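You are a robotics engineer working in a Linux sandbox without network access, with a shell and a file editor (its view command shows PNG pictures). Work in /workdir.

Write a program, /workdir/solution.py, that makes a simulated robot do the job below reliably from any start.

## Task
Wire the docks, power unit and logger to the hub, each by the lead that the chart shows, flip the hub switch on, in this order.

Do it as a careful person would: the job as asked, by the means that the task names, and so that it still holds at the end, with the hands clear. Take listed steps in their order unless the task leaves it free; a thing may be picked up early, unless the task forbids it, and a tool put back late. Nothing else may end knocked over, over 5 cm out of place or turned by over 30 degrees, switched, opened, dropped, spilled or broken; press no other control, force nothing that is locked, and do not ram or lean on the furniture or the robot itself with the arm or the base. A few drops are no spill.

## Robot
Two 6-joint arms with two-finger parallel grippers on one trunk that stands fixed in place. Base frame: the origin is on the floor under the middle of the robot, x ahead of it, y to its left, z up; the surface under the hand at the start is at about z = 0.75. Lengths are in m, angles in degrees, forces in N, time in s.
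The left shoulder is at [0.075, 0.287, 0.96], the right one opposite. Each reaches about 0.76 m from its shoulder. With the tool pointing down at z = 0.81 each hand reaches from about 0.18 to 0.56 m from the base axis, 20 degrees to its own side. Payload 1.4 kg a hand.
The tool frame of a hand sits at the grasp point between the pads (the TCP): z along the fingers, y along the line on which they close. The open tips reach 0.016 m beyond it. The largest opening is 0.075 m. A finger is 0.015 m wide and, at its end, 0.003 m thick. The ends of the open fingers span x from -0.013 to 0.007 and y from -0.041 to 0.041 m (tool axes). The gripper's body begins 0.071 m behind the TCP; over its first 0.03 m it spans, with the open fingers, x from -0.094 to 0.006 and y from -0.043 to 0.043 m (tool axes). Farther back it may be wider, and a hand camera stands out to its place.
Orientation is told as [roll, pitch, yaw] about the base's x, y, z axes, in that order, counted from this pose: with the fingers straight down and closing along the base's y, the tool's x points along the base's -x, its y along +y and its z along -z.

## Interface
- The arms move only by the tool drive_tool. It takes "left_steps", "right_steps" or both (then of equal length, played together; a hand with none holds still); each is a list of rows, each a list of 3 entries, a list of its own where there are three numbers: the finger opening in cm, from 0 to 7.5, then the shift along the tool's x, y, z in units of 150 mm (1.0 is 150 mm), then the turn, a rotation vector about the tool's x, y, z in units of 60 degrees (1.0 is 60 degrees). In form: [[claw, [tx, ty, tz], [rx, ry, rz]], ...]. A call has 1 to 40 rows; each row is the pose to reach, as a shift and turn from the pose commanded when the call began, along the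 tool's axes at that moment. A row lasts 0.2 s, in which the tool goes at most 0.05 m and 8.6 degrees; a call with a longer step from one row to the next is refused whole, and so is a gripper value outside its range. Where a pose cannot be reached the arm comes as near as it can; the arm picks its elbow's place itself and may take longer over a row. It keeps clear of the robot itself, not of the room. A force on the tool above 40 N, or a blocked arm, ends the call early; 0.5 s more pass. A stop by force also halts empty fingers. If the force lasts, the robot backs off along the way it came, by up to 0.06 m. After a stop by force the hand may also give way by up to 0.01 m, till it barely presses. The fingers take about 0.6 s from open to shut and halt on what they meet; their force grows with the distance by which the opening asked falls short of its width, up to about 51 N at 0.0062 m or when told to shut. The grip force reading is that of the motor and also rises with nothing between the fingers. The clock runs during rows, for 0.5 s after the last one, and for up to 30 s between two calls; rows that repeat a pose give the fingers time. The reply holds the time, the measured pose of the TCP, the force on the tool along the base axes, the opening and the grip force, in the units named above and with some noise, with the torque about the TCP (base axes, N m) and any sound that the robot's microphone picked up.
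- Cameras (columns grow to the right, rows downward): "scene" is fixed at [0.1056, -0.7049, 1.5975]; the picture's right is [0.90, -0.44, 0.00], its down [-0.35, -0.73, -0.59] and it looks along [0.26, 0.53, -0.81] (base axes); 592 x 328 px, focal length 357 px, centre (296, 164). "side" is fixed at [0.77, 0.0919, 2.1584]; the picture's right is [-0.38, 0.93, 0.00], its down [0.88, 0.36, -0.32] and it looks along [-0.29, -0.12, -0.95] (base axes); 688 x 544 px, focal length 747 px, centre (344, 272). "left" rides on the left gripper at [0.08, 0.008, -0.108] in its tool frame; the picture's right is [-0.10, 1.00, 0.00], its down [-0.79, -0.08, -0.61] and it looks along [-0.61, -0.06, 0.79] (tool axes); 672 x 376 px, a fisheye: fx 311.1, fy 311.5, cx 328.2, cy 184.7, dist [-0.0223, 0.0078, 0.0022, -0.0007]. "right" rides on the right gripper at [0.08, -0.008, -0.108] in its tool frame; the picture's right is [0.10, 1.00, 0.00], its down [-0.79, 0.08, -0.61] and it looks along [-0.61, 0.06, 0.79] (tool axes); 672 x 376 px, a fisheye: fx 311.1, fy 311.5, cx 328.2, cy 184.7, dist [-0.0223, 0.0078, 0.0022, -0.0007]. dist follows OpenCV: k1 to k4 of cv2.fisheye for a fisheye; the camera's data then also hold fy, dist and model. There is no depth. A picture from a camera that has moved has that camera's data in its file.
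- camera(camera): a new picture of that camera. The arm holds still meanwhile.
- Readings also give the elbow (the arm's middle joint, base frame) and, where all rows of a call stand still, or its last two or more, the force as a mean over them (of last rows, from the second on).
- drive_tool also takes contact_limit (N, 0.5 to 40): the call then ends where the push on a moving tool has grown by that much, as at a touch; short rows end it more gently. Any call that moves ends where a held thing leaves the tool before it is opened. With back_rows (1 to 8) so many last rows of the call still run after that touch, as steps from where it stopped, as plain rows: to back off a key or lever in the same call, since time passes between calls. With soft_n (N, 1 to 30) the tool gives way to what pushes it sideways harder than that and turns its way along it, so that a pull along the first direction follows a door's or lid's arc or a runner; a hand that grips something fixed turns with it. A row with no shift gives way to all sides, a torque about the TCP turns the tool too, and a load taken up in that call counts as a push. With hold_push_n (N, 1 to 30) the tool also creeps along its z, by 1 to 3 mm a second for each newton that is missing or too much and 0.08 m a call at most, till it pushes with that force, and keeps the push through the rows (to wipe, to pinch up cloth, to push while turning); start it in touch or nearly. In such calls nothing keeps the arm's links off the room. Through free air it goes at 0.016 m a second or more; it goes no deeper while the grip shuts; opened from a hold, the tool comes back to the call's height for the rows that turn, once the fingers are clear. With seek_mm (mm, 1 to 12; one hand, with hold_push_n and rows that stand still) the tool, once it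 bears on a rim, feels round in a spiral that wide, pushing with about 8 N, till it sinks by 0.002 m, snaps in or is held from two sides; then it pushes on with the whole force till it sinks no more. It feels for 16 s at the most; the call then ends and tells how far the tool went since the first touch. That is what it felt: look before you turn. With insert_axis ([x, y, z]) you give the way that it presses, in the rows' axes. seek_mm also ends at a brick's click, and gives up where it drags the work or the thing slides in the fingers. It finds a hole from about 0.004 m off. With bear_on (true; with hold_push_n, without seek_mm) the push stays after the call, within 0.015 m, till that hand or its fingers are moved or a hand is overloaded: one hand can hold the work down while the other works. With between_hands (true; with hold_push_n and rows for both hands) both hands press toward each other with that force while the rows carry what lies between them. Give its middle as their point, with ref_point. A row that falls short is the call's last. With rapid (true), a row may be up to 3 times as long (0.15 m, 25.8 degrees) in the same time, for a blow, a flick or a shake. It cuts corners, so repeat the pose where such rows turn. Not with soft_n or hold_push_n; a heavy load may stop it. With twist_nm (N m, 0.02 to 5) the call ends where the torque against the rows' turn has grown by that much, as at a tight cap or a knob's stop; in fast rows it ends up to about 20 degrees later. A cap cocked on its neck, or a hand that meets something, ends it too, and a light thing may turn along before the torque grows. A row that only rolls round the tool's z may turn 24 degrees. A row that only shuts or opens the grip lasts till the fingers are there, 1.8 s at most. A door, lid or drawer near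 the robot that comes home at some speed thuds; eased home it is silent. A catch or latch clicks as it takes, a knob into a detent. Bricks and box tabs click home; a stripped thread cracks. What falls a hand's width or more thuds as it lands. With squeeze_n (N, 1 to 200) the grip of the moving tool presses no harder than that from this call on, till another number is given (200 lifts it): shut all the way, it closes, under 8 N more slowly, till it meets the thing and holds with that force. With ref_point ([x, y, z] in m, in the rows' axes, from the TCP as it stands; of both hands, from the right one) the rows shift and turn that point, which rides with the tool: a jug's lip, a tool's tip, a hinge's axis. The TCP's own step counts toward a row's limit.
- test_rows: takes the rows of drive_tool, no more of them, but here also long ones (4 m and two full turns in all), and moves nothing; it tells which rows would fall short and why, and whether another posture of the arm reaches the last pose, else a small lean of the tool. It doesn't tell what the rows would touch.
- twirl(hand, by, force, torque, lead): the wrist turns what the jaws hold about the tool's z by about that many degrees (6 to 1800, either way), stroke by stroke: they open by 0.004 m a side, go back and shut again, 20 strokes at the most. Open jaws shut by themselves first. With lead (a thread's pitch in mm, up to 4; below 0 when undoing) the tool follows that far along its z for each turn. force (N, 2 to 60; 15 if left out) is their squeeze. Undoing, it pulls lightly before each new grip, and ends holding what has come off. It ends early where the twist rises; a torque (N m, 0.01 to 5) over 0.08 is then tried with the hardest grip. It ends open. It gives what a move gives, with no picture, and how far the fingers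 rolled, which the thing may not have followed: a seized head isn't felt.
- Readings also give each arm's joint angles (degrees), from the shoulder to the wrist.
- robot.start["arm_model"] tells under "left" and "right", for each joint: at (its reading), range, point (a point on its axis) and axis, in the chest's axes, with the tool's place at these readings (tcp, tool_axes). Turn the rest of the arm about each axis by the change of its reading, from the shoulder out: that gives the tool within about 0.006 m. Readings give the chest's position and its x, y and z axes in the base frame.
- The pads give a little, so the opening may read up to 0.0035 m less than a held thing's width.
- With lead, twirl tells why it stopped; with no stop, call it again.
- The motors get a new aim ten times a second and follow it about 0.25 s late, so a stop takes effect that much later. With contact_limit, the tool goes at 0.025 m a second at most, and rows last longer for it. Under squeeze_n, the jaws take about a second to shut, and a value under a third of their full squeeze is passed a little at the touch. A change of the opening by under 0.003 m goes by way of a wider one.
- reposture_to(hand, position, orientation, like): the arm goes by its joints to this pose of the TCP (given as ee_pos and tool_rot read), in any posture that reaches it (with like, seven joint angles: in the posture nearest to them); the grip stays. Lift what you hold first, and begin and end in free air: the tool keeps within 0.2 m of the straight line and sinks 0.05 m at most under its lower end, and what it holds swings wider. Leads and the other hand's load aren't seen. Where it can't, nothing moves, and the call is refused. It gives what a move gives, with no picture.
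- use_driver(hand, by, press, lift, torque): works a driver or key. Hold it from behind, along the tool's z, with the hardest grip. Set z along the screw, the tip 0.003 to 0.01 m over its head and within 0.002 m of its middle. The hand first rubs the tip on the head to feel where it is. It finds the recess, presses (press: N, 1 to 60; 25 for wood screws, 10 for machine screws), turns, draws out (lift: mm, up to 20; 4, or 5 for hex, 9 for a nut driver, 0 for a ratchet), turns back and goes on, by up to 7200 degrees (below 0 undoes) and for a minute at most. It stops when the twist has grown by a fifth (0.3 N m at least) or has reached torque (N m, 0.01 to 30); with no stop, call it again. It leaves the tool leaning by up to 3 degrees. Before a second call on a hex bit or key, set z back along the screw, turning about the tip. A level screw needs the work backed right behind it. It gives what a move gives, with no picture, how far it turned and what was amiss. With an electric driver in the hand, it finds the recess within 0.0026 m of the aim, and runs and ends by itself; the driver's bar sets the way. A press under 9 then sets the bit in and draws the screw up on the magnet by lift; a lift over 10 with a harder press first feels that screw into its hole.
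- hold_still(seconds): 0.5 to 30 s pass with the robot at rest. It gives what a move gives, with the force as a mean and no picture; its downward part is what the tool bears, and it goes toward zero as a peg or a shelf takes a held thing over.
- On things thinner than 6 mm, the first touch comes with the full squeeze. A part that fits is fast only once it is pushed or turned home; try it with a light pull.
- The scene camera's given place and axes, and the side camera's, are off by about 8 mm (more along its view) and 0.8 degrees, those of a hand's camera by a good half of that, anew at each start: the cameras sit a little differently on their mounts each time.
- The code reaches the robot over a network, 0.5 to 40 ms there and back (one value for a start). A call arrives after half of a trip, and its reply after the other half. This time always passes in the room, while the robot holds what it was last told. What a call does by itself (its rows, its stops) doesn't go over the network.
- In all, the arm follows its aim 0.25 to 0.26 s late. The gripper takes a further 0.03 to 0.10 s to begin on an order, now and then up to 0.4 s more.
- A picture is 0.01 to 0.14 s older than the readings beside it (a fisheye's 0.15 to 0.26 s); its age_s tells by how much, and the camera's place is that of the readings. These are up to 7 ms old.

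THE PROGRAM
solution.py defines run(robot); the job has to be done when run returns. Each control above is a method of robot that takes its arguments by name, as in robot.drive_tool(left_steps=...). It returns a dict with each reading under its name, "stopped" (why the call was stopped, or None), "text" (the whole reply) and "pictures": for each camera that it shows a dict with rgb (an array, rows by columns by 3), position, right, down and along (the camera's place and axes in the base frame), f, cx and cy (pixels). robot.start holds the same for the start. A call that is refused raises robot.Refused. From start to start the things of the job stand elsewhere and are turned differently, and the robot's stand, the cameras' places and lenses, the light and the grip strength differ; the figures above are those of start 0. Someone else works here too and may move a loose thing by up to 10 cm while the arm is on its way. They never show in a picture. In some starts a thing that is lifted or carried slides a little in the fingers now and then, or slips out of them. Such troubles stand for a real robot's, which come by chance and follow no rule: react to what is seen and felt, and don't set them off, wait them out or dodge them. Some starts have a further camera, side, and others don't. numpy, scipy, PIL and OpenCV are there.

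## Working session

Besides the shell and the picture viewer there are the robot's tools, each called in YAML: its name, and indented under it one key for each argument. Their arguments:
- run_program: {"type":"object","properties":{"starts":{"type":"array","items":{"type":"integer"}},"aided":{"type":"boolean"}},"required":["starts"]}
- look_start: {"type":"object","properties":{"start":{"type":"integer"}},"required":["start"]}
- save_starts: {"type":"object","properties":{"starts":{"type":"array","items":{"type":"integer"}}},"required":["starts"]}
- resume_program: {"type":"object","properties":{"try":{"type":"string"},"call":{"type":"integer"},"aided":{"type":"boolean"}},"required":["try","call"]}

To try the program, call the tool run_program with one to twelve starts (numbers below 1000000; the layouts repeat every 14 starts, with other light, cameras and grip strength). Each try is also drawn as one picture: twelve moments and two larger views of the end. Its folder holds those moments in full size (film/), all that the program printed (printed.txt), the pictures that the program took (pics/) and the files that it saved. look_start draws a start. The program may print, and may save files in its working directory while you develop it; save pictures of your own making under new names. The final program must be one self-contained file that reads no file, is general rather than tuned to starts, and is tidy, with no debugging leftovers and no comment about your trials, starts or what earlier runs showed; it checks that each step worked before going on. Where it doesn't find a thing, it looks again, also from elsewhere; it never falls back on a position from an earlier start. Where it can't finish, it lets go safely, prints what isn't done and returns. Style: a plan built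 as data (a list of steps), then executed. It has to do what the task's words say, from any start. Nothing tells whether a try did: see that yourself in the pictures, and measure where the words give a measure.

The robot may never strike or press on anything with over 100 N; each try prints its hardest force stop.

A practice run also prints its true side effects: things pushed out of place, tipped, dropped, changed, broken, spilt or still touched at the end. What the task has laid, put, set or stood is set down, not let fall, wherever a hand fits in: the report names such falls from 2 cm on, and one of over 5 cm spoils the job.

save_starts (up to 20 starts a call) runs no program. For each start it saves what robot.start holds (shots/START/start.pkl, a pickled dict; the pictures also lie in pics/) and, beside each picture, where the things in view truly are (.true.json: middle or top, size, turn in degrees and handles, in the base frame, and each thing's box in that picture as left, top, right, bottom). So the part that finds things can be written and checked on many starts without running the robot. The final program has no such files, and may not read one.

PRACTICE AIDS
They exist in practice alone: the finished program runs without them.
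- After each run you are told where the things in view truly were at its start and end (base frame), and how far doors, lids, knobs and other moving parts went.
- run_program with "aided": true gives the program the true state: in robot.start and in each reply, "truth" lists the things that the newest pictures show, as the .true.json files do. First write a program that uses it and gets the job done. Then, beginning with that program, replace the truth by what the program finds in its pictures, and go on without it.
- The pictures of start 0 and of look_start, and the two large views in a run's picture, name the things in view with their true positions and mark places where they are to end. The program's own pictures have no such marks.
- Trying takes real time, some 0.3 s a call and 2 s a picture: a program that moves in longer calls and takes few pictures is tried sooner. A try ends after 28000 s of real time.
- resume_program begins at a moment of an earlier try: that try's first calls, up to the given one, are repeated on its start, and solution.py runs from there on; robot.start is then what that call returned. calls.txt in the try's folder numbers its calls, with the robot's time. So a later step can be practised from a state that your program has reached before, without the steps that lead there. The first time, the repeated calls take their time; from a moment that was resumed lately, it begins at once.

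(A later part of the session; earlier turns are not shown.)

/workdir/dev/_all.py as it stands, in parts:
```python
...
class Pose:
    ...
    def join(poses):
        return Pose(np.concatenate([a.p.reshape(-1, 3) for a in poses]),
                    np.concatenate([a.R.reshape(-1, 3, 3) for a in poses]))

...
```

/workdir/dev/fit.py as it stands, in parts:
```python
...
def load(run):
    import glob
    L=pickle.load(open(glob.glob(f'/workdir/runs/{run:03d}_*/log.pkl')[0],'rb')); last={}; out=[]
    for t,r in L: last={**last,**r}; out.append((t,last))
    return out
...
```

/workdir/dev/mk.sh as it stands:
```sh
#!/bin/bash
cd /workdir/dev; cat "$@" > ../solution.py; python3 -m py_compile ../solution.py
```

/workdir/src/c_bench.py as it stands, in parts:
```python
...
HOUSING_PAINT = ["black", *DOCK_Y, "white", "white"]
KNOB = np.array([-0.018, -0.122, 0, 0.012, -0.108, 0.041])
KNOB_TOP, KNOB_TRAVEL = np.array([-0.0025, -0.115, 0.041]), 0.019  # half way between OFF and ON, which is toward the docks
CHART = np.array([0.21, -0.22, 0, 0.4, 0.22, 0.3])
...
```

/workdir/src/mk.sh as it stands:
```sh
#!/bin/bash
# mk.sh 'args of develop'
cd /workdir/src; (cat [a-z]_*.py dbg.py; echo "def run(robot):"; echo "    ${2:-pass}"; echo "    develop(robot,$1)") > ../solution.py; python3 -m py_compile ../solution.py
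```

```bash
cd /workdir; sed -i 's/KNOB = np.array(\[-0.018, /KNOB = np.array([-0.02, /; s/np.array(\[-0.0025, -0.115, 0.041\])/np.array([-0.004, -0.115, 0.041])/' src/c_bench.py; grep -n KNOB src/c_bench.py; cp -r src bak/src_4; src/mk.sh ''; cat dev/sm.py dev/n.sh; df -h /workdir; free -m; du -sh runs
```

```text
20:KNOB = np.array([-0.02, -0.122, 0, 0.012, -0.108, 0.041])
21:KNOB_TOP, KNOB_TRAVEL = np.array([-0.004, -0.115, 0.041]), 0.019  # half way between OFF and ON, which is toward the docks
25:FIXTURES = np.vstack([DEVICES, KNOB, CHART, *SHADE, MAINS_CORDS])
import sys,glob,re,collections
for d in sorted(glob.glob(f'/workdir/runs/{int(sys.argv[1]):03d}_start*')):
    print(d.split('/')[-1]); out=[];cur=None
    for l in open(d+'/notes.txt'):
        m=re.match(r'\[(\d+) (\d+)s\] (.*)',l)
        if not m: continue
        n,t,x=m.groups()
        if x.startswith('====='): cur=[x.split()[1]+':'+' '.join(x.split()[3:5])+f'@{n}']; out.append(cur)
        elif cur is None: continue
        elif x.startswith('search'): cur.append('s')
        elif x.startswith('inspect'): cur.append('i')
        elif x.startswith('gap'): cur.append('G')
        elif x.startswith('taken'): cur.append('H')
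        elif x.startswith('press'): cur.append('p')
        elif x.startswith('home'): cur.append('h')
        elif 'heard' in x: cur.append('!' if 'snap' in x else '<'+x.split('heard:')[1].strip()[:10]+'>')
        elif x.startswith('TROUBLE'):
            k=[v for key,v in (('no side','gap'),('no longer','moved'),('not found','lost'),('no way was','noplan'),('no free way','noway'),('cannot go','obstr'),('no room','noroom'),('turned in','turned'),('did not go','miss'),('left the tool','slip'),('blocked','blocked'),('force','FORCE'),('view','view')) if key in x]
            cur.append(f'[{k[0] if k else x[8:40]} {n}]')
        elif x.startswith('FAILED'): cur.append(' FAILED')
        elif 'robot:' in x and ('leant' in x or 'struck' in x or 'bump' in x): cur.append(f'<LEAN {n}>')
    for c in out[1:]:
        s=''.join(c[1:])
        if len(sys.argv)>2 or not re.fullmatch(r's+i{1,2}GH?ph*!h?',s): print('  ',c[0],s[:330])
#!/bin/bash
# n.sh run start from to [exclude]
awk -v a=$3 -v b=$4 '{n=substr($1,2)+0} n>=a&&n<=b' /workdir/runs/$(printf %03d $1)_start$2/notes.txt | sed -E 's/^\[([0-9]+) [0-9]+s\]/\1/; s/  +/ /g; s/\(([-0-9.]+)\)/\1/g' | grep -Ev "${5:-settle|zzzz}" | cut -c1-${6:-190}
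Filesystem      Size  Used Avail Use% Mounted on
/dev/vda        252G  7.6G   74G  10% /
               total        used        free      shared  buff/cache   available
Mem:            3984         368        3323          13         537        3616
Swap:              0           0           0
6.0G	runs
```

run_program:
  starts: [9,10,11,13,14,15]

```text
start 9: the program ran to its end; ended at 2517 s after 2170 calls; force stops 1, the hardest at 40 N; side effects: none; picture: runs/030_start9/film.png
truly, at the start (base frame, m): red lead middle [0.255, 0.072, 0.753]; red plug middle [0.276, -0.092, 0.754], turned -173.0 degrees; red plug middle [0.227, 0.233, 0.755], turned 11.0 degrees; yellow lead middle [0.319, -0.381, 0.754]; yellow plug middle [0.336, -0.218, 0.755], turned -4.0 degrees; yellow plug middle [0.302, -0.544, 0.754], turned 175.0 degrees; green lead middle [0.24, 0.164, 0.752]; green plug middle [0.194, 0.006, 0.754], turned 164.0 degrees; green plug middle [0.287, 0.321, 0.754], turned -16.0 degrees; blue lead middle [0.341, -0.355, 0.754]; blue plug middle [0.288, -0.2, 0.754], turned 16.0 degrees; blue plug middle [0.393, -0.51, 0.754], turned -163.0 degrees; black lead middle [0.387, 0.1, 0.753]; black plug middle [0.348, -0.061, 0.755], turned 166.0 degrees; black plug middle [0.427, 0.26, 0.755], turned -14.0 degrees; white lead middle [0.361, -0.307, 0.753]
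truly, at the end (base frame, m): red lead middle [0.499, -0.01, 0.867]; red plug middle [0.438, -0.039, 0.791], turned 1.0 degrees; red plug middle [0.513, 0.06, 0.792], turned 0.0 degrees; yellow lead middle [0.473, -0.011, 0.835]; yellow plug middle [0.437, -0.073, 0.791], turned -179.0 degrees; yellow plug middle [0.513, -0.04, 0.792], turned 1.0 degrees; green lead middle [0.348, -0.139, 0.77]; green plug middle [0.389, -0.088, 0.759], turned -26.0 degrees; green plug middle [0.448, -0.152, 0.782], turned -53.0 degrees; blue lead middle [0.478, -0.182, 0.878]; blue plug middle [0.438, -0.141, 0.791], turned 179.0 degrees; blue plug middle [0.513, -0.24, 0.792], turned 179.0 degrees; black lead middle [0.46, 0.084, 0.837]; black plug middle [0.438, -0.005, 0.791], turned 165.0 degrees; black plug middle [0.46, 0.185, 0.791], turned -149.0 degrees; white lead middle [0.425, -0.272, 0.832]
failed at 6 the white lead could not be wired
failed at 7 the switch did not go to ON
seated 11 calls 2170 time 3039 cpu 439 MB 434

start 10: the program ran to its end; ended at 4440 s after 3612 calls; force stops 0; side effects: none; picture: runs/030_start10/film.png
truly, at the start (base frame, m): red lead middle [0.223, 0.101, 0.752]; red plug middle [0.212, -0.063, 0.754], turned 176.0 degrees; red plug middle [0.233, 0.265, 0.754], turned -4.0 degrees; yellow lead middle [0.286, -0.187, 0.752]; yellow plug middle [0.309, -0.024, 0.754], turned -8.0 degrees; yellow plug middle [0.266, -0.349, 0.754], turned 172.0 degrees; green lead middle [0.257, 0.16, 0.752]; green plug middle [0.248, -0.004, 0.754], turned 177.0 degrees; green plug middle [0.267, 0.324, 0.754], turned -3.0 degrees; blue lead middle [0.341, -0.218, 0.755]; blue plug middle [0.375, -0.058, 0.754], turned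 -10.0 degrees; blue plug middle [0.316, -0.381, 0.754], turned 170.0 degrees; black lead middle [0.274, 0.099, 0.753]; black plug middle [0.263, -0.066, 0.755], turned 176.0 degrees; black plug middle [0.286, 0.264, 0.755], turned -4.0 degrees; white lead middle [0.408, -0.315, 0.753]
truly, at the end (base frame, m): red lead middle [0.493, 0.046, 0.862]; red plug middle [0.438, 0.011, 0.791], turned 179.0 degrees; red plug middle [0.513, 0.11, 0.792], turned 0.0 degrees; yellow lead middle [0.436, 0.091, 0.767]; yellow plug middle [0.388, -0.01, 0.758], turned 16.0 degrees; yellow plug middle [0.539, 0.046, 0.778], turned 32.0 degrees; green lead middle [0.472, 0.036, 0.791]; green plug middle [0.439, -0.057, 0.791], turned 178.0 degrees; green plug middle [0.406, 0.156, 0.756], turned -131.0 degrees; blue lead middle [0.486, -0.119, 0.866]; blue plug middle [0.437, -0.091, 0.791], turned 0.0 degrees; blue plug middle [0.513, -0.19, 0.792], turned -3.0 degrees; black lead middle [0.456, 0.138, 0.865]; black plug middle [0.439, 0.045, 0.791], turned 165.0 degrees; black plug middle [0.46, 0.235, 0.791], turned -59.0 degrees; white lead middle [0.476, -0.227, 0.844]
failed at 2 the green lead could not be wired
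failed at 7 the switch did not go to ON
seated 9 calls 3612 time 4725 cpu 975 MB 472

start 11: the program ran to its end; ended at 4032 s after 3641 calls; force stops 0; side effects: none; picture: runs/030_start11/film.png
truly, at the start (base frame, m): red lead middle [0.405, 0.182, 0.752]; red plug middle [0.354, 0.025, 0.754], turned 163.0 degrees; red plug middle [0.455, 0.338, 0.754], turned -18.0 degrees; yellow lead middle [0.39, -0.206, 0.752]; yellow plug middle [0.397, -0.041, 0.754], turned -2.0 degrees; yellow plug middle [0.386, -0.37, 0.754], turned -179.0 degrees; green lead middle [0.265, 0.194, 0.752]; green plug middle [0.248, 0.03, 0.754], turned 174.0 degrees; green plug middle [0.284, 0.357, 0.754], turned -6.0 degrees; blue lead middle [0.35, -0.243, 0.752]; blue plug middle [0.358, -0.078, 0.754], turned -3.0 degrees; blue plug middle [0.341, -0.407, 0.754], turned 177.0 degrees; black lead middle [0.409, 0.21, 0.754]; black plug middle [0.42, 0.045, 0.755], turned -178.0 degrees; black plug middle [0.398, 0.374, 0.755], turned 3.0 degrees; white lead middle [0.411, -0.271, 0.753]
truly, at the end (base frame, m): red lead middle [0.554, 0.033, 0.857]; red plug middle [0.488, 0.011, 0.791], turned 1.0 degrees; red plug middle [0.563, 0.11, 0.792], turned 0.0 degrees; yellow lead middle [0.54, 0.038, 0.845]; yellow plug middle [0.488, -0.023, 0.791], turned 1.0 degrees; yellow plug middle [0.563, 0.01, 0.792], turned -1.0 degrees; green lead middle [0.532, -0.108, 0.845]; green plug middle [0.488, -0.057, 0.791], turned -2.0 degrees; green plug middle [0.565, -0.09, 0.794], turned -178.0 degrees; blue lead middle [0.568, -0.121, 0.82]; blue plug middle [0.488, -0.091, 0.791], turned 179.0 degrees; blue plug middle [0.564, -0.191, 0.793],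 turned 179.0 degrees; black lead middle [0.483, 0.167, 0.832]; black plug middle [0.488, 0.046, 0.791], turned -12.0 degrees; black plug middle [0.51, 0.235, 0.791], turned -59.0 degrees; white lead middle [0.502, -0.203, 0.808]
failed at 6 the white lead could not be wired
failed at 7 the switch did not go to ON
seated 11 calls 3641 time 5303 cpu 625 MB 420

start 13: the program ran to its end; ended at 2097 s after 1907 calls; force stops 0; side effects: none; picture: runs/030_start13/film.png
truly, at the start (base frame, m): red lead middle [0.363, 0.121, 0.752]; red plug middle [0.356, -0.043, 0.754], turned 178.0 degrees; red plug middle [0.368, 0.286, 0.754], turned -2.0 degrees; yellow lead middle [0.273, -0.262, 0.752]; yellow plug middle [0.283, -0.098, 0.754], turned -3.0 degrees; yellow plug middle [0.264, -0.426, 0.754], turned 177.0 degrees; green lead middle [0.294, 0.147, 0.754]; green plug middle [0.265, -0.015, 0.755], turned 175.0 degrees; green plug middle [0.333, 0.305, 0.754], turned -11.0 degrees; blue lead middle [0.358, -0.288, 0.752]; blue plug middle [0.359, -0.123, 0.754], turned -1.0 degrees; blue plug middle [0.356, -0.452, 0.754], turned 179.0 degrees; black lead middle [0.281, 0.118, 0.753]; black plug middle [0.314, -0.043, 0.755], turned -167.0 degrees; black plug middle [0.271, 0.282, 0.755], turned -1.0 degrees; white lead middle [0.41, -0.345, 0.753]
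truly, at the end (base frame, m): red lead middle [0.535, 0.011, 0.811]; red plug middle [0.488, -0.039, 0.791], turned 0.0 degrees; red plug middle [0.563, 0.06, 0.792], turned -179.0 degrees; yellow lead middle [0.522, -0.046, 0.848]; yellow plug middle [0.488, -0.073, 0.792], turned 179.0 degrees; yellow plug middle [0.563, -0.039, 0.794], turned 0.0 degrees; green lead middle [0.538, -0.079, 0.842]; green plug middle [0.487, -0.107, 0.792], turned 180.0 degrees; green plug middle [0.563, -0.14, 0.792], turned 179.0 degrees; blue lead middle [0.559, -0.157, 0.843]; blue plug middle [0.488, -0.141, 0.791], turned 180.0 degrees; blue plug middle [0.563, -0.24, 0.792], turned 180.0 degrees; black lead middle [0.5, 0.095, 0.864]; black plug middle [0.488, -0.005, 0.791], turned 165.0 degrees; black plug middle [0.509, 0.186, 0.792], turned 120.0 degrees; white lead middle [0.531, -0.265, 0.843]
failed at 7 the switch did not go to ON
seated 12 calls 1907 time 2696 cpu 303 MB 420

start 14: the program ran to its end; ended at 3810 s after 3424 calls; force stops 3, the hardest at 43 N; side effects: none; picture: runs/030_start14/film.png
truly, at the start (base frame, m): red lead middle [0.281, 0.067, 0.752]; red plug middle [0.269, -0.095, 0.754], turned 171.0 degrees; red plug middle [0.273, 0.229, 0.754], turned 2.0 degrees; yellow lead middle [0.307, -0.35, 0.752]; yellow plug middle [0.306, -0.185, 0.754], turned 1.0 degrees; yellow plug middle [0.31, -0.514, 0.754], turned -179.0 degrees; green lead middle [0.294, 0.172, 0.754]; green plug middle [0.256, 0.012, 0.755], turned 166.0 degrees; green plug middle [0.333, 0.331, 0.754], turned -14.0 degrees; blue lead middle [0.386, -0.348, 0.752]; blue plug middle [0.379, -0.184, 0.754], turned 2.0 degrees; blue plug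 middle [0.391, -0.512, 0.754], turned -178.0 degrees; black lead middle [0.319, 0.084, 0.753]; black plug middle [0.31, -0.081, 0.755], turned 177.0 degrees; black plug middle [0.329, 0.249, 0.755], turned -3.0 degrees; white lead middle [0.43, -0.282, 0.753]
truly, at the end (base frame, m): red lead middle [0.438, -0.173, 0.772]; red plug middle [0.535, -0.186, 0.763], turned -143.0 degrees; red plug middle [0.376, -0.248, 0.757], turned 44.0 degrees; yellow lead middle [0.57, -0.012, 0.808]; yellow plug middle [0.489, -0.072, 0.791], turned 0.0 degrees; yellow plug middle [0.603, -0.013, 0.78], turned 49.0 degrees; green lead middle [0.565, -0.1, 0.805]; green plug middle [0.492, -0.108, 0.793], turned -179.0 degrees; green plug middle [0.568, -0.142, 0.794], turned -179.0 degrees; blue lead middle [0.622, -0.126, 0.797]; blue plug middle [0.544, -0.086, 0.765], turned 159.0 degrees; blue plug middle [0.57, -0.23, 0.793], turned -11.0 degrees; black lead middle [0.498, 0.083, 0.814]; black plug middle [0.487, -0.005, 0.791], turned 166.0 degrees; black plug middle [0.509, 0.186, 0.791], turned 88.0 degrees; white lead middle [0.332, -0.099, 0.759]
failed at 6 the white lead could not be wired
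failed at 7 the switch did not go to ON
seated 8 calls 3424 time 4942 cpu 527 MB 424

start 15: the program ran to its end; ended at 1888 s after 1697 calls; force stops 0; side effects: none; picture: runs/030_start15/film.png
truly, at the start (base frame, m): red lead middle [0.334, 0.072, 0.752]; red plug middle [0.334, -0.092, 0.754], turned -180.0 degrees; red plug middle [0.333, 0.237, 0.754], turned 0.0 degrees; yellow lead middle [0.293, -0.284, 0.752]; yellow plug middle [0.281, -0.119, 0.754], turned 4.0 degrees; yellow plug middle [0.306, -0.447, 0.754], turned -176.0 degrees; green lead middle [0.295, 0.143, 0.752]; green plug middle [0.308, -0.021, 0.754], turned -176.0 degrees; green plug middle [0.283, 0.307, 0.754], turned 4.0 degrees; blue lead middle [0.383, -0.231, 0.752]; blue plug middle [0.378, -0.066, 0.754], turned 2.0 degrees; blue plug middle [0.387, -0.395, 0.754], turned -178.0 degrees; black lead middle [0.414, 0.185, 0.753]; black plug middle [0.418, 0.02, 0.755], turned -179.0 degrees; black plug middle [0.412, 0.351, 0.755], turned 1.0 degrees; white lead middle [0.443, -0.345, 0.753]
truly, at the end (base frame, m): red lead middle [0.555, -0.011, 0.853]; red plug middle [0.487, -0.039, 0.792], turned -179.0 degrees; red plug middle [0.563, 0.06, 0.793], turned -179.0 degrees; yellow lead middle [0.549, -0.096, 0.844]; yellow plug middle [0.488, -0.073, 0.791], turned 2.0 degrees; yellow plug middle [0.564, -0.04, 0.793], turned -179.0 degrees; green lead middle [0.491, -0.102, 0.861]; green plug middle [0.486, -0.105, 0.793], turned -180.0 degrees; green plug middle [0.563, -0.139, 0.792], turned 177.0 degrees; blue lead middle [0.565, -0.173, 0.827]; blue plug middle [0.489, -0.141, 0.791], turned 1.0 degrees; blue plug middle [0.563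, -0.241, 0.793], turned 178.0 degrees; black lead middle [0.503, 0.09, 0.867]; black plug middle [0.488, -0.005, 0.791], turned 106.0 degrees; black plug middle [0.511, 0.184, 0.791], turned 30.0 degrees; white lead middle [0.526, -0.271, 0.848]
failed at 7 the switch did not go to ON
seated 12 calls 1697 time 2486 cpu 258 MB 426
```

```bash
cd /workdir/dev; cat > sm.py <<'E'
import sys,glob,re,collections
for d in sorted(glob.glob(f'/workdir/runs/{int(sys.argv[1]):03d}_start*')):
    if len(sys.argv)>3 and d.split('start')[-1] not in sys.argv[3:]: continue
    print(d.split('/')[-1]); out=[];cur=None
    for l in open(d+'/notes.txt'):
        m=re.match(r'\[(\d+) (\d+)s\] (.*)',l)
        if not m: continue
        n,t,x=m.groups()
        if x.startswith('-----'): w=x.split(); cur=[' '.join([w[1]]+w[3:-1])+('*' if w[-1]=='True' else '')+f'@{n}']; out.append(cur)
        elif x.startswith('===== 7'): cur=[f'switch@{n}']; out.append(cur)
        elif cur is None: continue
        elif x.startswith('search'): cur.append('s')
        elif x.startswith('inspect'): cur.append('i')
        elif x.startswith('gap'): cur.append('G')
        elif x.startswith('taken'): cur.append('H')
        elif x.startswith('press'): cur.append('p')
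        elif x.startswith('wiggle'): cur.append('w')
        elif x.startswith('home'): cur.append('h')
        elif x.startswith('lay out'): cur.append('O')
        elif x.startswith('lay down'): cur.append('D')
        elif x.startswith('unplug'): cur.append('U')
        elif x.startswith('knob'): cur.append('k')
        elif x.startswith('slid '): cur.append('S')
        elif x.startswith('seated?'): cur.append('?')
        elif x.startswith('no plan'): cur.append('N')
        elif x.startswith('STUCK'): cur.append(' STUCK ')
        elif 'heard' in x:
            h=x.split('heard:')[1].strip()
            cur.append('!' if 'snap' in h and 'pop' not in h else f'<{h[:22]} {n}>')
        elif x.startswith('TROUBLE'):
            k=[v for key,v in (('not fit','gap'),('no longer','moved'),('not found','lost'),('no hand can take','notake'),('no free way','noway'),('cannot go','obstr'),('no room','noroom'),('turned in','turned'),('did not go','miss'),('left the tool','slip'),('blocked','blocked'),('force','FORCE'),('view','view')) if key in x]
            cur.append(f'[{k[0] if k else x[8:40]} {n}]')
        elif x.startswith('FAILED'): cur.append(' FAILED')
        elif 'robot:' in x and ('leant' in x or 'struck' in x or 'bump' in x): cur.append(f'<LEAN {n}>')
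    for c in out:
        s=''.join(c[1:])
        if (len(sys.argv)>2 and sys.argv[2]=='a') or not re.fullmatch(r's+i{1,2}GH{0,2}ph*w?h*!h?',s): print('  ',c[0],s[:300])
E
python3 sm.py 30
```

```text
030_start10
   yellow yellow dock@132 siGHHHpwpwph!h
   green 3@295 <pop 299>siGHph!h???????
   yellow 2@399 siiiG[gap 421]siiiN[notake 438] STUCK 
   yellow 2*@443 U<pop 459> STUCK ????
   yellow 2*@477 sisiissiiisisisisisi[lost 553]siiiisiiisisiisiiiisssisi[lost 647] STUCK 
   yellow 2*@652 siiisisiiiisiisisiiiiisiissi[lost 762]siiisiiisisisisissisiiii[lost 859] STUCK 
   yellow 2*@864 sssiiisiisisiissisi[lost 935]siissisisssisisi[lost 996] STUCK 
   yellow 2*@1001 sisissisiiiissiiiissi[lost 1072]siiisiiiissiiiisssiissii[lost 1165] STUCK 
   yellow 2*@1170 sssiiisisisisiiisisii[lost 1263]sssisisiiiisiissisi[lost 1341] STUCK 
   yellow 2*@1346 siiiissisiiiiisissiisiisi[lost 1437]siiiiisiissisiiiisiisiiissiiii[lost 1554] STUCK 
   yellow 2*@1559 sssiiisiisiiiisiisisiisi[lost 1649]siiiiiisisiiiisissiiisisisii[lost 1750] STUCK 
   yellow 2*@1755 siiisssisisiiissisi[lost 1820]siiisisiissiiiN[notake 1879] STUCK 
   yellow 2*@1884 siiisisiisisssiisisi[lost 1952]siiiiisssiisiisiiissisi[lost 2032] STUCK  FAILED
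   red 1@2040 siisisissisiiissisi[lost 2115]siiississiisiissisi[lost 2183] STUCK 
   red 1*@2188 siiGOHph!h
   red 1@2268 siiisssisisi[lost 2308] STUCK 
   red 1*@2313 U<pop 2327>Opwpwpwh!h
   blue 4@2494 sisiiGH[obstr 2570]ph!h
   blue blue dock@2609 siGHHpwpwpwpwpw[miss 2784]pwpwh!h
   black power unit@2928 siiiiisiGp!h
   white DATA@2996 siGOHph!h
   white logger@3081 siGHHpwhhhhpwhhhhphhhhwhhhhpwpwhhhh[miss 3306][gap 3325]HHDsiGHHpwp!h
   switch@3492 kSkSkSkSkSk FAILED
030_start11
   green 3@220 siGH[obstr 292][obstr 313]ph!h
   green green dock@348 siiGH[turned 406]pwh!h
   red 1@443 <pop 447>siGphhhhwhhhh<pop 522>pwh!h????????
   blue blue dock@751 siGHHpwpwpwh!h
   black POWER@911 siG[gap 933]siN[notake 946]siN[notake 955] STUCK 
   black POWER*@960 siGOp!h
   white DATA@1088 siiisiiisiisiiiisiGHHpwpw[obstr 1265]pwpwpwpwpw[miss 1385]pwpwpwpwpw[miss 1502]pwpw[obstr 1577]DsiGOHHpwpw[turned 1710]HHphhhhwhhhhphhhhwhhhh<pop 1863>phhhhwhhhhphhhhwhhhhpw[miss 1968]DsiG[gap 2004]siiiGOHph!h??????????????
   white logger@2148 siiGHHH[gap 2234][gap 2243][gap 2252][gap 2261]DsiiiG[gap 2302]siiG[noroom 2341][turned 2352]NDsiG[gap 2407][turned 2418]NDsiG[gap 2453] STUCK 
   white logger*@2458 U<pop 2478>Op!h
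   white logger@2513 siisiiGHpwphhhhwhhhhphhhhwhhhhphhhhwhhhhphhhhwhhhh[miss 2762]phhhhwhhhh<pop 2808>phhhhwhhhphhhhwhhhhphhhhwhhhhphh!h???
   white logger@2978 siiiissssiiiiis[noway 3026]siiiisiiiisissiisiiiiisii[lost 3104] STUCK 
   white logger*@3109 U<pop 3127>Op!h
   white logger@3164 sii[moved 3178]sssisiisssiiiii[lost 3228] STUCK 
   white logger*@3233 U<pop 3249>Op!h
   white logger@3288 s[noway 3296]siisisssissiiii[lost 3352] STUCK 
   white logger*@3357 U<pop 3375>Op!h
   white logger@3408 ssisssiisiisii[lost 3456] STUCK 
   white logger*@3461 U<pop 3477>Oph!h FAILED
   switch@3519 kSkSkSkSkSk FAILED
030_start13
   green 3@222 <pop 224>sisiGH[obstr 287]ph!h?????
   red 1@493 siiiiGp!h
   red red dock@552 sssiiiisiiiiiisiiiiisiis[lost 638] STUCK 
   red red dock*@643 U<pop 659>Op!h
   red red dock@692 siGHpwp!h
   blue blue dock@853 ssiiG[gap 877]siiN[notake 893] STUCK 
   blue blue dock*@898 U<pop 912>Oph!h
   blue blue dock@957 siG[gap 995]HHpwpwh!h
   black power unit@1175 siiGNDsiG[gap 1231]siG[turned 1265]HHpw!h
   white logger@1437 siGHH[gap 1521]HHpwpwpw[obstr 1663]DsiiGHHph!h
   switch@1783 kSkSkSkSkSk FAILED
030_start14
   yellow 2@63 siG[gap 82]siGHp!h
   yellow yellow dock@164 siiGHHHph!h
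   green 3@291 <pop 293>siiGHph!h?????
   yellow 2@386 sisiiiiisissis[lost 436] STUCK 
   yellow 2*@441 U<pop 457>Opwpwpwhpwpw[miss 591]phwh!h
   yellow 2@632 siiiG[gap 658]siiisssiss[lost 695] STUCK 
   yellow 2*@700 U<pop 714>Ophh!h
   yellow 2@753 siG[gap 775]siiGHph!h
   red 1@948 <pop 952>siGHph!h?????????
   green 3@1060 siiiississs[lost 1097] STUCK 
   green 3*@1102 U<pop 1118>Opwh!h
   green 3@1166 siG[gap 1190]siGHphhhwhhph!h
   red red dock@1309 siG[gap 1357]Hpwph!h
   black POWER@1604 siGH[obstr 1667][obstr 1673][obstr 1692]ph!h
   black power unit@1727 siiiG[noroom 1763]HHpwpwpwpwpw[miss 1945]<LEAN 1957>[blocked 1957]<LEAN 1966>[blocked 1966]D[noway 1972]DsiiiGpwphhhhwpwpwpw[miss 2143]pwpwpwpwpw[miss 2265]pwh!h
   white DATA@2302 siG[gap 2351]Hpwhhph!h
   white logger@2445 siG[turned 2475]H[gap 2501][gap 2510][gap 2519][gap 2528][gap 2537]DsiG[noroom 2577]ND[FORCE 2586]NDsiiiGHpwpwpwhhhhpwpw[miss 2784]H[gap 2810][gap 2821][gap 2832][gap 2841]DsiiiisssiG[gap 2900]siG[gap 2927] STUCK 
   white logger*@2934 UO<pop 2954> STUCK D?? STUCK <pop, pop 2987>???
   black power unit*@2994 U STUCK 
   black power unit*@3014 UO<pop, pop, pop 3033>[obstr 3057][obstr 3080]ph!h????
   blue blue dock@3133 siiisiiiisiisisss[lost 3190] STUCK 
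   blue blue dock*@3195 U STUCK 
   blue blue dock*@3215 U STUCK 
   blue blue dock*@3235 U STUCK 
   blue blue dock*@3253 U STUCK 
   blue blue dock*@3273 U STUCK  FAILED
   switch@3294 kSkSkSkSkSk FAILED
030_start15
   yellow 2@63 siG[gap 82]siiGHpwph!h
   red red dock@496 siiiisiG[gap 540]siGHp!h
   black power unit@858 siGpwpwh!h
   white logger@1019 siG[turned 1045][gap 1066][gap 1091][gap 1118][gap 1139]HDsiisiGHpwpwpwpwpw[miss 1357]pwpwpwpwp[obstr 1466]p[obstr 1487]pwpwph!h
   switch@1571 kSkSkSkSkSk FAILED
030_start9
   yellow 2@63 siGHpwph!h
   green 3@235 <pop 239>siiiisisiiiiiisisisiisiiiss[lost 326]siiiisi[obstr 358]ssiisiissiiisisiss[lost 419] STUCK ????
   yellow 2*@438 U<pop 454>Oph!h
   green 3@555 siiGphhhwhhph!h
   red 1@731 siGOp!h
   black POWER@1029 siGOHph!h
   black power unit@1124 siiisisiisiisiiiisiiiisiiii[lost 1211] STUCK 
   black power unit*@1216 U<pop 1234>Oph!h
   black power unit@1279 siiisiG[gap 1348][gap 1371][gap 1398][gap 1421][gap 1442]HDsiGHp!h
   white DATA@1558 siiiGH[turned 1627]ND<pop, pop 1638>siisiisiGOHHp!h STUCK  STUCK  STUCK  STUCK  STUCK  STUCK  STUCK  STUCK  STUCK ???
   white DATA*@1825 siiGO[turned 1862]NDsiGOHpwh!h
   white logger@1966 siisiisisiiiiiisiiiiisiiiisi[lost 2052] STUCK  FAILED
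   switch@2060 kSkSkSkSk[FORCE 2156]k FAILED
```

```bash
cd /workdir/dev; ./n.sh 30 10 280 302; ./n.sh 30 13 205 228; ./n.sh 30 9 225 242; cat gl.py sh.py
```

```text
282 press [-2.4 0.4 -4. ] False [-1.3, 1.2, 6.3]
284 home 10 [-2.7 0.6 -6.4] False [0.9, 0.8, 8.5]
286 robot: heard: snap
286 home 14 [ -4.4 1. -11.4] True [0.4, 0.6, 12.2]
295 ===== 2 wire green
295 ----- green USB-A 3 False
295 right travel [-141. -288.1 250.2] 36 1.6 [0. 0.] 0.0
297 left travel [-131.9 14.3 170.8] 54 2.4 [1.2 0. ] 1.2
299 robot: heard: pop
300 search green [-160. 0. 0.] (79, 0.89) [(67, [-192.0, 36.0, 5.0]), (51, [-193.0, 36.0, 6.0]), (20, [-174.0, 358.0, 4.0]), (4, [-179.0, 132.0, 4.0])]
300 left travel [-208. 37.3 85.5] 4 0.6 [0. 0.] 0.0
209 press [-1.2 -0.8 -4. ] False [0.5, -1.4, 9.1]
211 home 10 [-1.1 -0.1 -8.5] False [-1.6, 2.8, 10.0]
213 robot: heard: snap
213 home 14 [ -3.2 -0.3 -13.1] True [0.7, 0.5, 12.3]
222 ===== 2 wire green
222 ----- green USB-A 3 False
222 left travel [-192.8 421.5 246.2] 9 3.2 [1.4 0. ] 1.4
224 robot: heard: pop
224 right travel [-196.8 27.1 167.4] 75 1.4 [0. 0.] 0.0
227 search green [-160. 0. 0.] (34, 0.94) [(21, [-157.0, 390.0, 4.0]), (12, [-224.0, 116.0, 4.0]), (7, [-208.0, 181.0, 4.0])]
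227 right travel [-184.4 -242.5 250.5] 10 1.3 [0. 0.] 0.0
226 robot: heard: snap
226 home 10 [-0.9 0.9 -7.8] True [1.0, -1.0, 11.4]
235 ===== 2 wire green
235 ----- green USB-A 3 False
235 right travel [-153.9 -242. 253.2] 55 1.5 [0. 0.] 0.0
237 left travel [-120.6 34.2 166.1] 40 2.6 [1.2 0. ] 1.2
239 robot: heard: pop
240 search green [-160. 0. 0.] (74, 0.9) [(51, [-247.0, 100.0, 6.0]), (24, [-155.0, 408.0, 4.0])]
240 left travel [-240.7 106.4 86.1] 12 0.8 [0. 0.] 0.0
# gl.py run start:n ... : glances (the last one at or before n), cropped and enlarged
import sys,glob,cv2,numpy as np,os
ims=[]
for a in sys.argv[2:]:
    s,n=a.split(':')
    fs=[f for f in sorted(glob.glob(f'/workdir/runs/{int(sys.argv[1]):03d}_start{s}/glance/*.png')) if int(os.path.basename(f)[:4])<=int(n)]
    im=cv2.imread(fs[-1]); im=np.clip(255*(im/255.)**0.75,0,255).astype(np.uint8)
    im=cv2.resize(im[20:320,130:500],None,fx=1.6,fy=1.6,interpolation=cv2.INTER_CUBIC); cv2.putText(im,s+':'+os.path.basename(fs[-1])[:-4],(2,14),0,0.5,(0,255,255),1); ims.append(im)
while len(ims)%3: ims.append(0*ims[0])
cv2.imwrite('/workdir/view/a.png',np.vstack([np.hstack(ims[k:k+3]) for k in range(0,len(ims),3)]))
# sh.py rundir kind from to : montage of show/glance/pics
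import sys,glob,cv2,numpy as np,os,pickle
d=glob.glob('/workdir/runs/'+sys.argv[1])[0]; kind=sys.argv[2]; lo,hi=(int(sys.argv[3]),int(sys.argv[4])) if len(sys.argv)>4 else (0,9999)
pat=sys.argv[5] if len(sys.argv)>5 else ''
ims=[]
if kind=='pics':
    with open(d+'/log.pkl','rb') as f:
        while True:
            try: n,name,a,r=pickle.load(f)
            except EOFError: break
            if name=='camera' and lo<=n<=hi and pat in a['camera']:
                im=r['pictures'][a['camera']]['rgb'][...,::-1].copy(); cv2.putText(im,f"{n} {a['camera']}",(2,14),0,0.5,(0,255,255),1); ims.append(im)
else: ims=[cv2.imread(f) for f in sorted(glob.glob(f'{d}/{kind}/*{pat}*.png')) if lo<=int(os.path.basename(f)[:4])<=hi]
W=1780 if kind=='glance' else 1350; rows=[[]]
for im in ims:
    if sum(i.shape[1] for i in rows[-1])+im.shape[1]>W: rows.append([])
    rows[-1].append(im)
out=[]
for r in rows:
    H=max(i.shape[0] for i in r); r=np.hstack([cv2.copyMakeBorder(i,0,H-i.shape[0],0,0,0) for i in r]); out.append(cv2.copyMakeBorder(r,0,2,0,W-r.shape[1],0))
cv2.imwrite('/workdir/view/a.png',np.vstack(out)); print(len(ims))
```

```bash
cd /workdir/dev; python3 gl.py 30 10:295 13:222 9:235 14:291 14:948 11:443
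```

```text
(no output)
```

View /workdir/view/a.png

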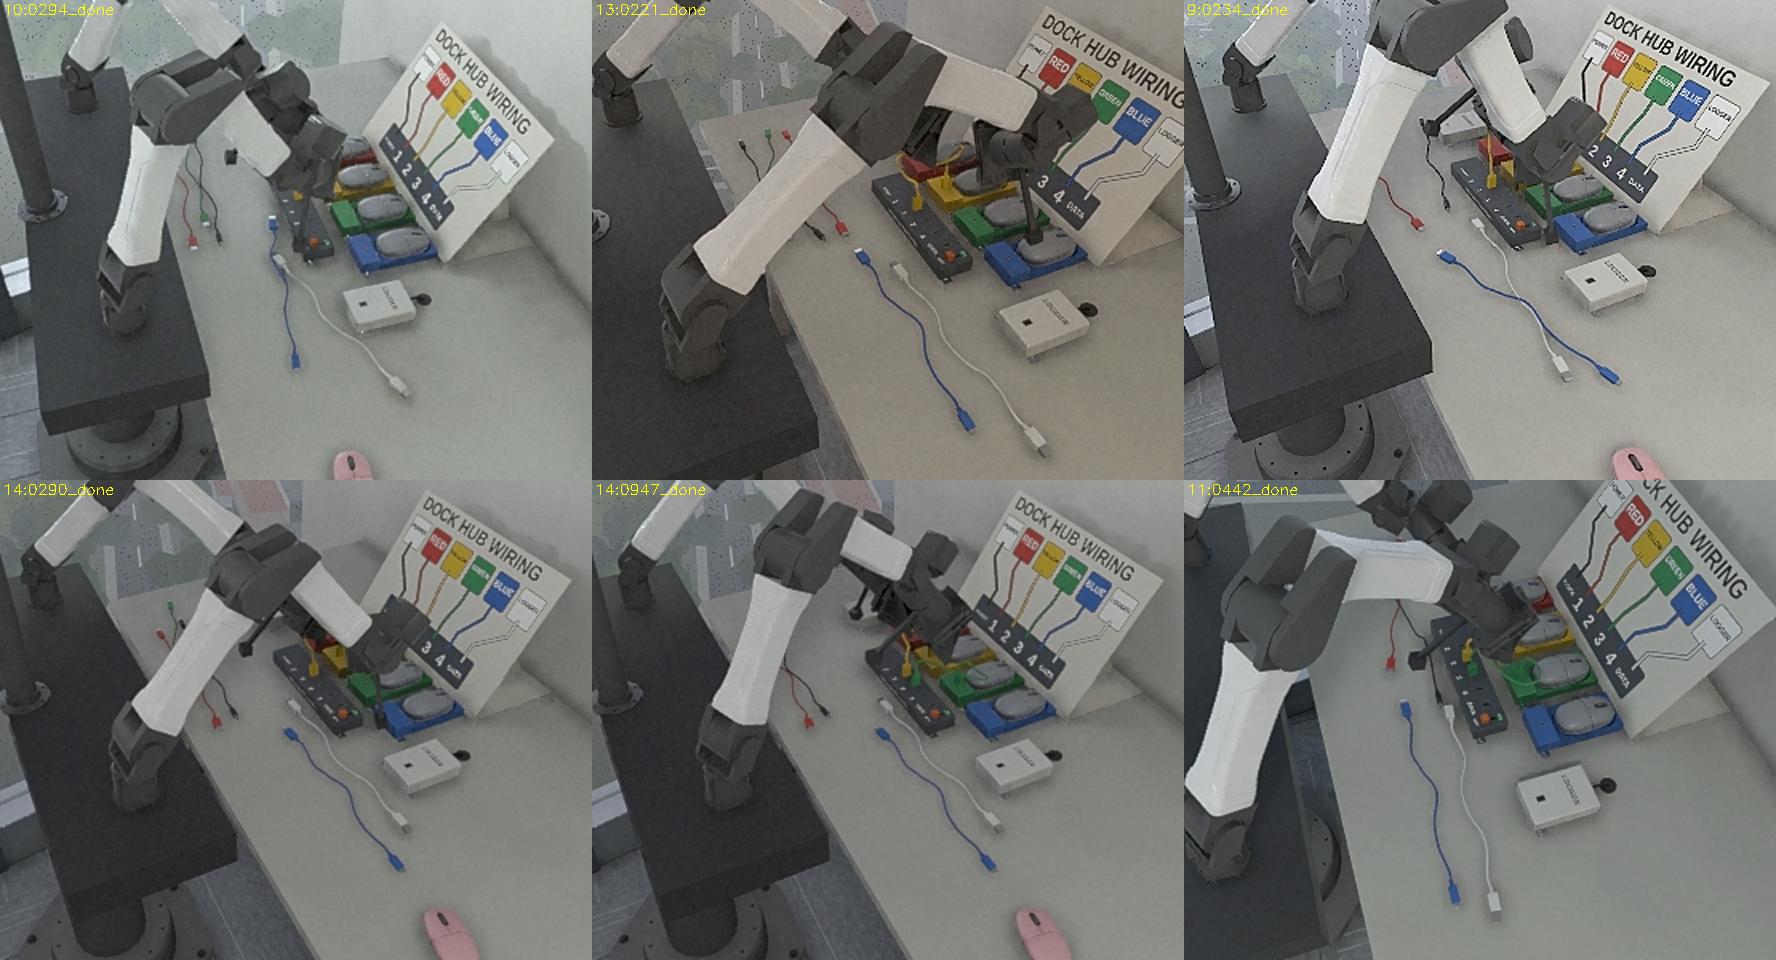

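```bash
cd /workdir/dev; cat > pp.py <<'E'
# pp.py run start:lo-hi ... : hand pictures in these ranges
import sys,glob,cv2,numpy as np,pickle
ims=[]
for a in sys.argv[2:]:
    s,rg=a.split(':'); lo,hi=(map(int,rg.split('-')) if '-' in rg else (int(rg),)*2)
    with open(f'/workdir/runs/{int(sys.argv[1]):03d}_start{s}/log.pkl','rb') as f:
        while True:
            try: n,name,arg,r=pickle.load(f)
            except EOFError: break
            if n>hi: break
            if name=='camera' and lo<=n and arg['camera']!='scene':
                im=r['pictures'][arg['camera']]['rgb'][...,::-1]; im=np.clip(255*(im/255.)**0.7,0,255).astype(np.uint8); im=np.ascontiguousarray(im[:,40:632]); cv2.putText(im,f"{s}:{n} {arg['camera']}",(2,14),0,0.5,(0,255,255),1); ims.append(im)
while len(ims)%3: ims.append(0*ims[0])
cv2.imwrite('/workdir/view/a.png',np.vstack([np.hstack(ims[k:k+3]) for k in range(0,len(ims),3)]))
E
python3 pp.py 30 10:290-294 13:217-221 9:230-234 14:286-290 14:943-947 11:438-442
```

```text
(no output)
```

View /workdir/view/a.png

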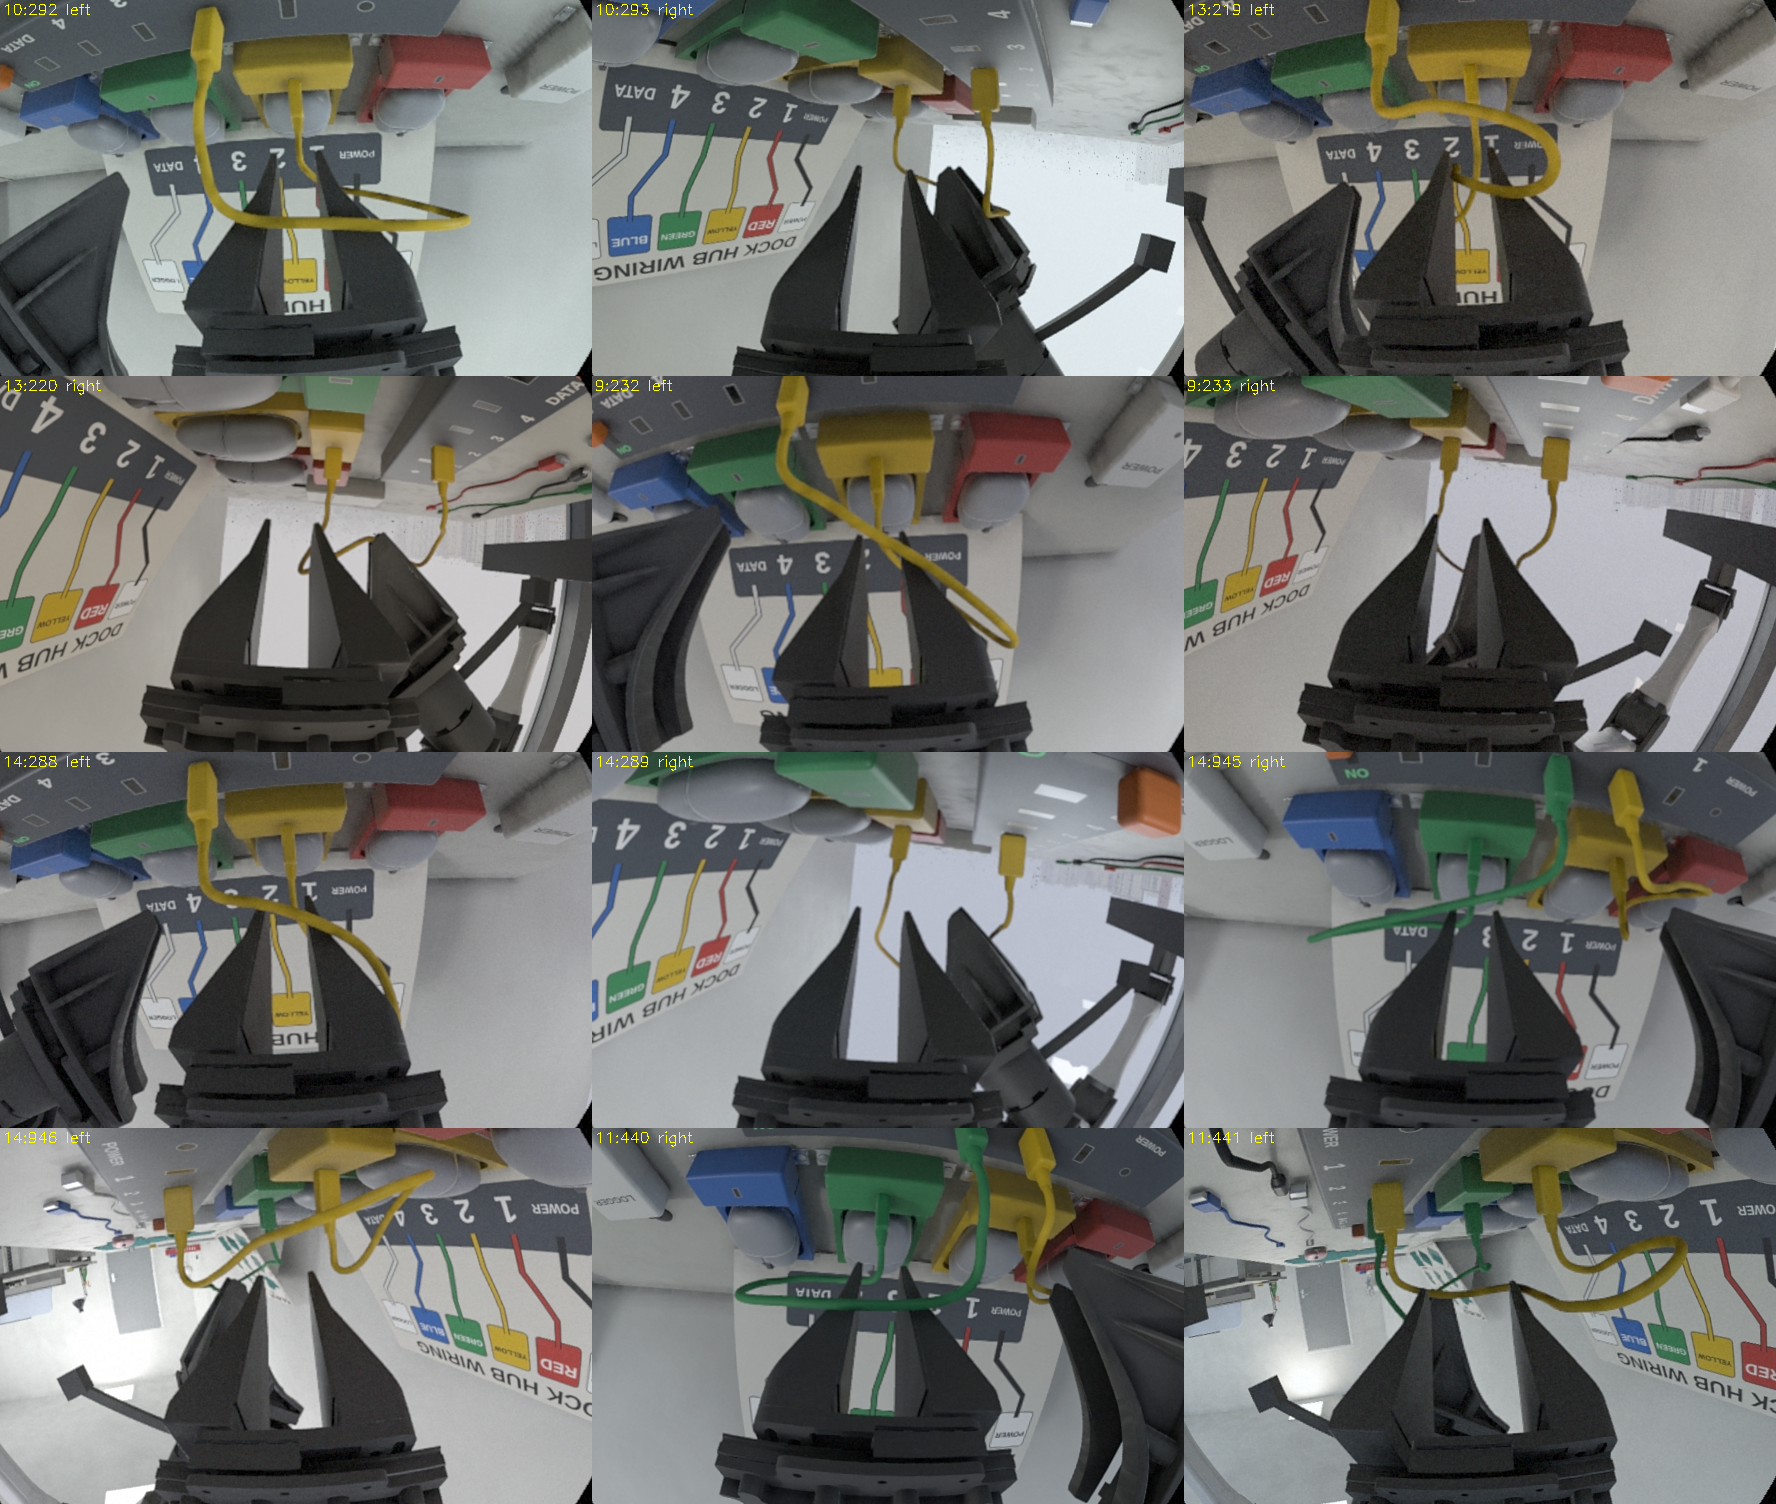

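```bash
cd /workdir/dev; ./n.sh 30 15 1571 1700 'travel' 220 | head -40;  ./n.sh 30 9 2130 2170 'travel' 260; python3 pp.py 30 15:1571-1625; cat ../runs/030_start15/printed.txt; ls ../runs/030_start15
```

```text
1571 ===== 7 switch_on
1576 knob [ -13. -115. 41.] 0.79 (110, 0.7)
1576 slide right 2.1 [ 0.75 0.01 -0.66]
1584 right settle [-1.2 1.8 -1.5] [-0.7 1.4 -0.9] [-0.7 -0.4 -1.4] [-0.35 -0.32 0.48 -1.18 -0.25 -0.97]
1588 right settle [0.6 0.4 1.6] [-0.3 0.1 -0.1] [-0.39 -0.18 0.5 -1.19 -0.33 -1.04]
1591 slid 10.8 [15.8 -1.2 0.1]mm [-0.3 0.4 -0.9]deg [-10.8, -0.4, 4.9]
1600 knob [ 0. -116. 41.] 0.76 (109, 0.75)
1600 slide right 3.3 [ 0.48 -0. -0.88]
1608 right settle [-2.6 2.7 -0.9] [-0.9 0.1 -1.8] [-0.1 -0. -1.4] [-0.16 -0.47 0.66 -1.29 0.23 -0.71]
1610 right settle [-0. 0.9 0.4] [-0.16 -0.47 0.66 -1.29 0.23 -0.71]
1613 slid 10.8 [ 3.8 -0.5 1.3]mm [-0.4 2.4 -0.3]deg [-14.9, -0.2, 5.5]
1622 knob [ 0. -115. 41.] 0.81 (119, 0.71)
1622 slide right 3.1 [ 0.52 -0. -0.85]
1630 right settle [-0.9 1.4 -2.6] [-1.4 1.5 -1.2] [ 0.3 1. -0.1] [-0.23 -0.53 0.43 -0.7 -0.02 -0.93]
1634 right settle [-0.7 0.7 1.4] [0.7 0.5 0.2] [-0.28 -0.38 0.52 -1.07 0.05 -0.9 ]
1637 slid 10.8 [ 5.3 -1.3 1.1]mm [-0.5 2.3 -0.4]deg [-18.4, -0.3, 4.6]
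1646 knob [ -1. -114. 41.] 0.77 (117, 0.75)
1646 slide right 3.0 [ 0.74 -0. -0.67]
1654 right settle [-0.8 2.2 -2.5] [-1.4 0.4 -1.7] [-0.1 0.7 1.3] [-0.39 -0.44 0.44 -0.89 -0.51 -1.03]
1656 right settle [0.5 0.8 0.9] [-0.39 -0.44 0.44 -0.89 -0.51 -1.03]
1659 slid 10.8 [ 4.9 -2.3 2. ]mm [-0.7 2.2 -0.5]deg [-24.3, -2.5, 10.0]
1668 knob [ 0. -115. 41.] 0.81 (119, 0.72)
1668 slide right 3.1 [ 0.51 -0. -0.86]
1676 right settle [-2. 2.8 -2.2] [ 0.4 1.2 -1.3] [ 0. -1. -0.5] [-0.23 -0.55 0.51 -0.64 0.19 -0.89]
1678 right settle [0.1 0.2 1.1] [-0.23 -0.55 0.51 -0.64 0.19 -0.89]
1681 slid 10.8 [ 6. -1.4 2.6]mm [-0.9 2.6 -0.4]deg [-19.4, -0.2, 3.9]
1690 knob [ 0. -116. 41.] 0.78 (119, 0.75)
1690 FAILED the switch did not go to ON
1693 ===== 8 withdraw
2131 right settle [ 0.7 -1. 0.2] [0. 0. 0. 0. 0. 0.]
2133 right settle [ 1.2 -0.6 0.6] [0. 0. 0. 0. 0. 0.]
2136 slid 10.9 [ 5.3 -2.1 1.4]mm [-0.9 1.8 -0.8]deg [-28.3, -0.1, 15.5]
2145 knob [ 0. -116. 41.] 0.76 (121, 0.77)
2145 slide right 1.6 [ 0.74 -0. -0.67]
2151 right settle [ 0.6 -1.8 0.5] [ 0.4 -0.9 -0.1] [ 0.15 0.07 0.16 -0.35 -0.08 0.08]
2153 right settle [0.7 1. 0.5] [ 0.15 0.07 0.16 -0.35 -0.08 0.08]
2156 robot: stopped in row 8 (right hand): the force on the tool passed its limit at 40 N (the readings are from after the stop); the commanded pose is now the measured one
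2156 TROUBLE stopped in row 8 (right hand): the force on the tool passed its limit at 40 N (the readings are from after the stop); the commanded pose is now the measured one
2163 knob [ -2. -115. 41.] 0.79 (128, 0.78)
2163 FAILED the switch did not go to ON
2166 ===== 8 withdraw
failed at 7 the switch did not go to ON
seated 12 calls 1697 time 2486 cpu 258 MB 426
calls.txt
film
film.png
glance
log.pkl
notes.txt
pics
printed.txt
show
solution.py
state_0_63.pkl
state_10_936.pkl
state_11_1019.pkl
state_12_1571.pkl
state_1_185.pkl
state_2_277.pkl
state_3_323.pkl
state_4_419.pkl
state_5_496.pkl
state_6_610.pkl
state_7_700.pkl
state_8_800.pkl
state_9_858.pkl
```

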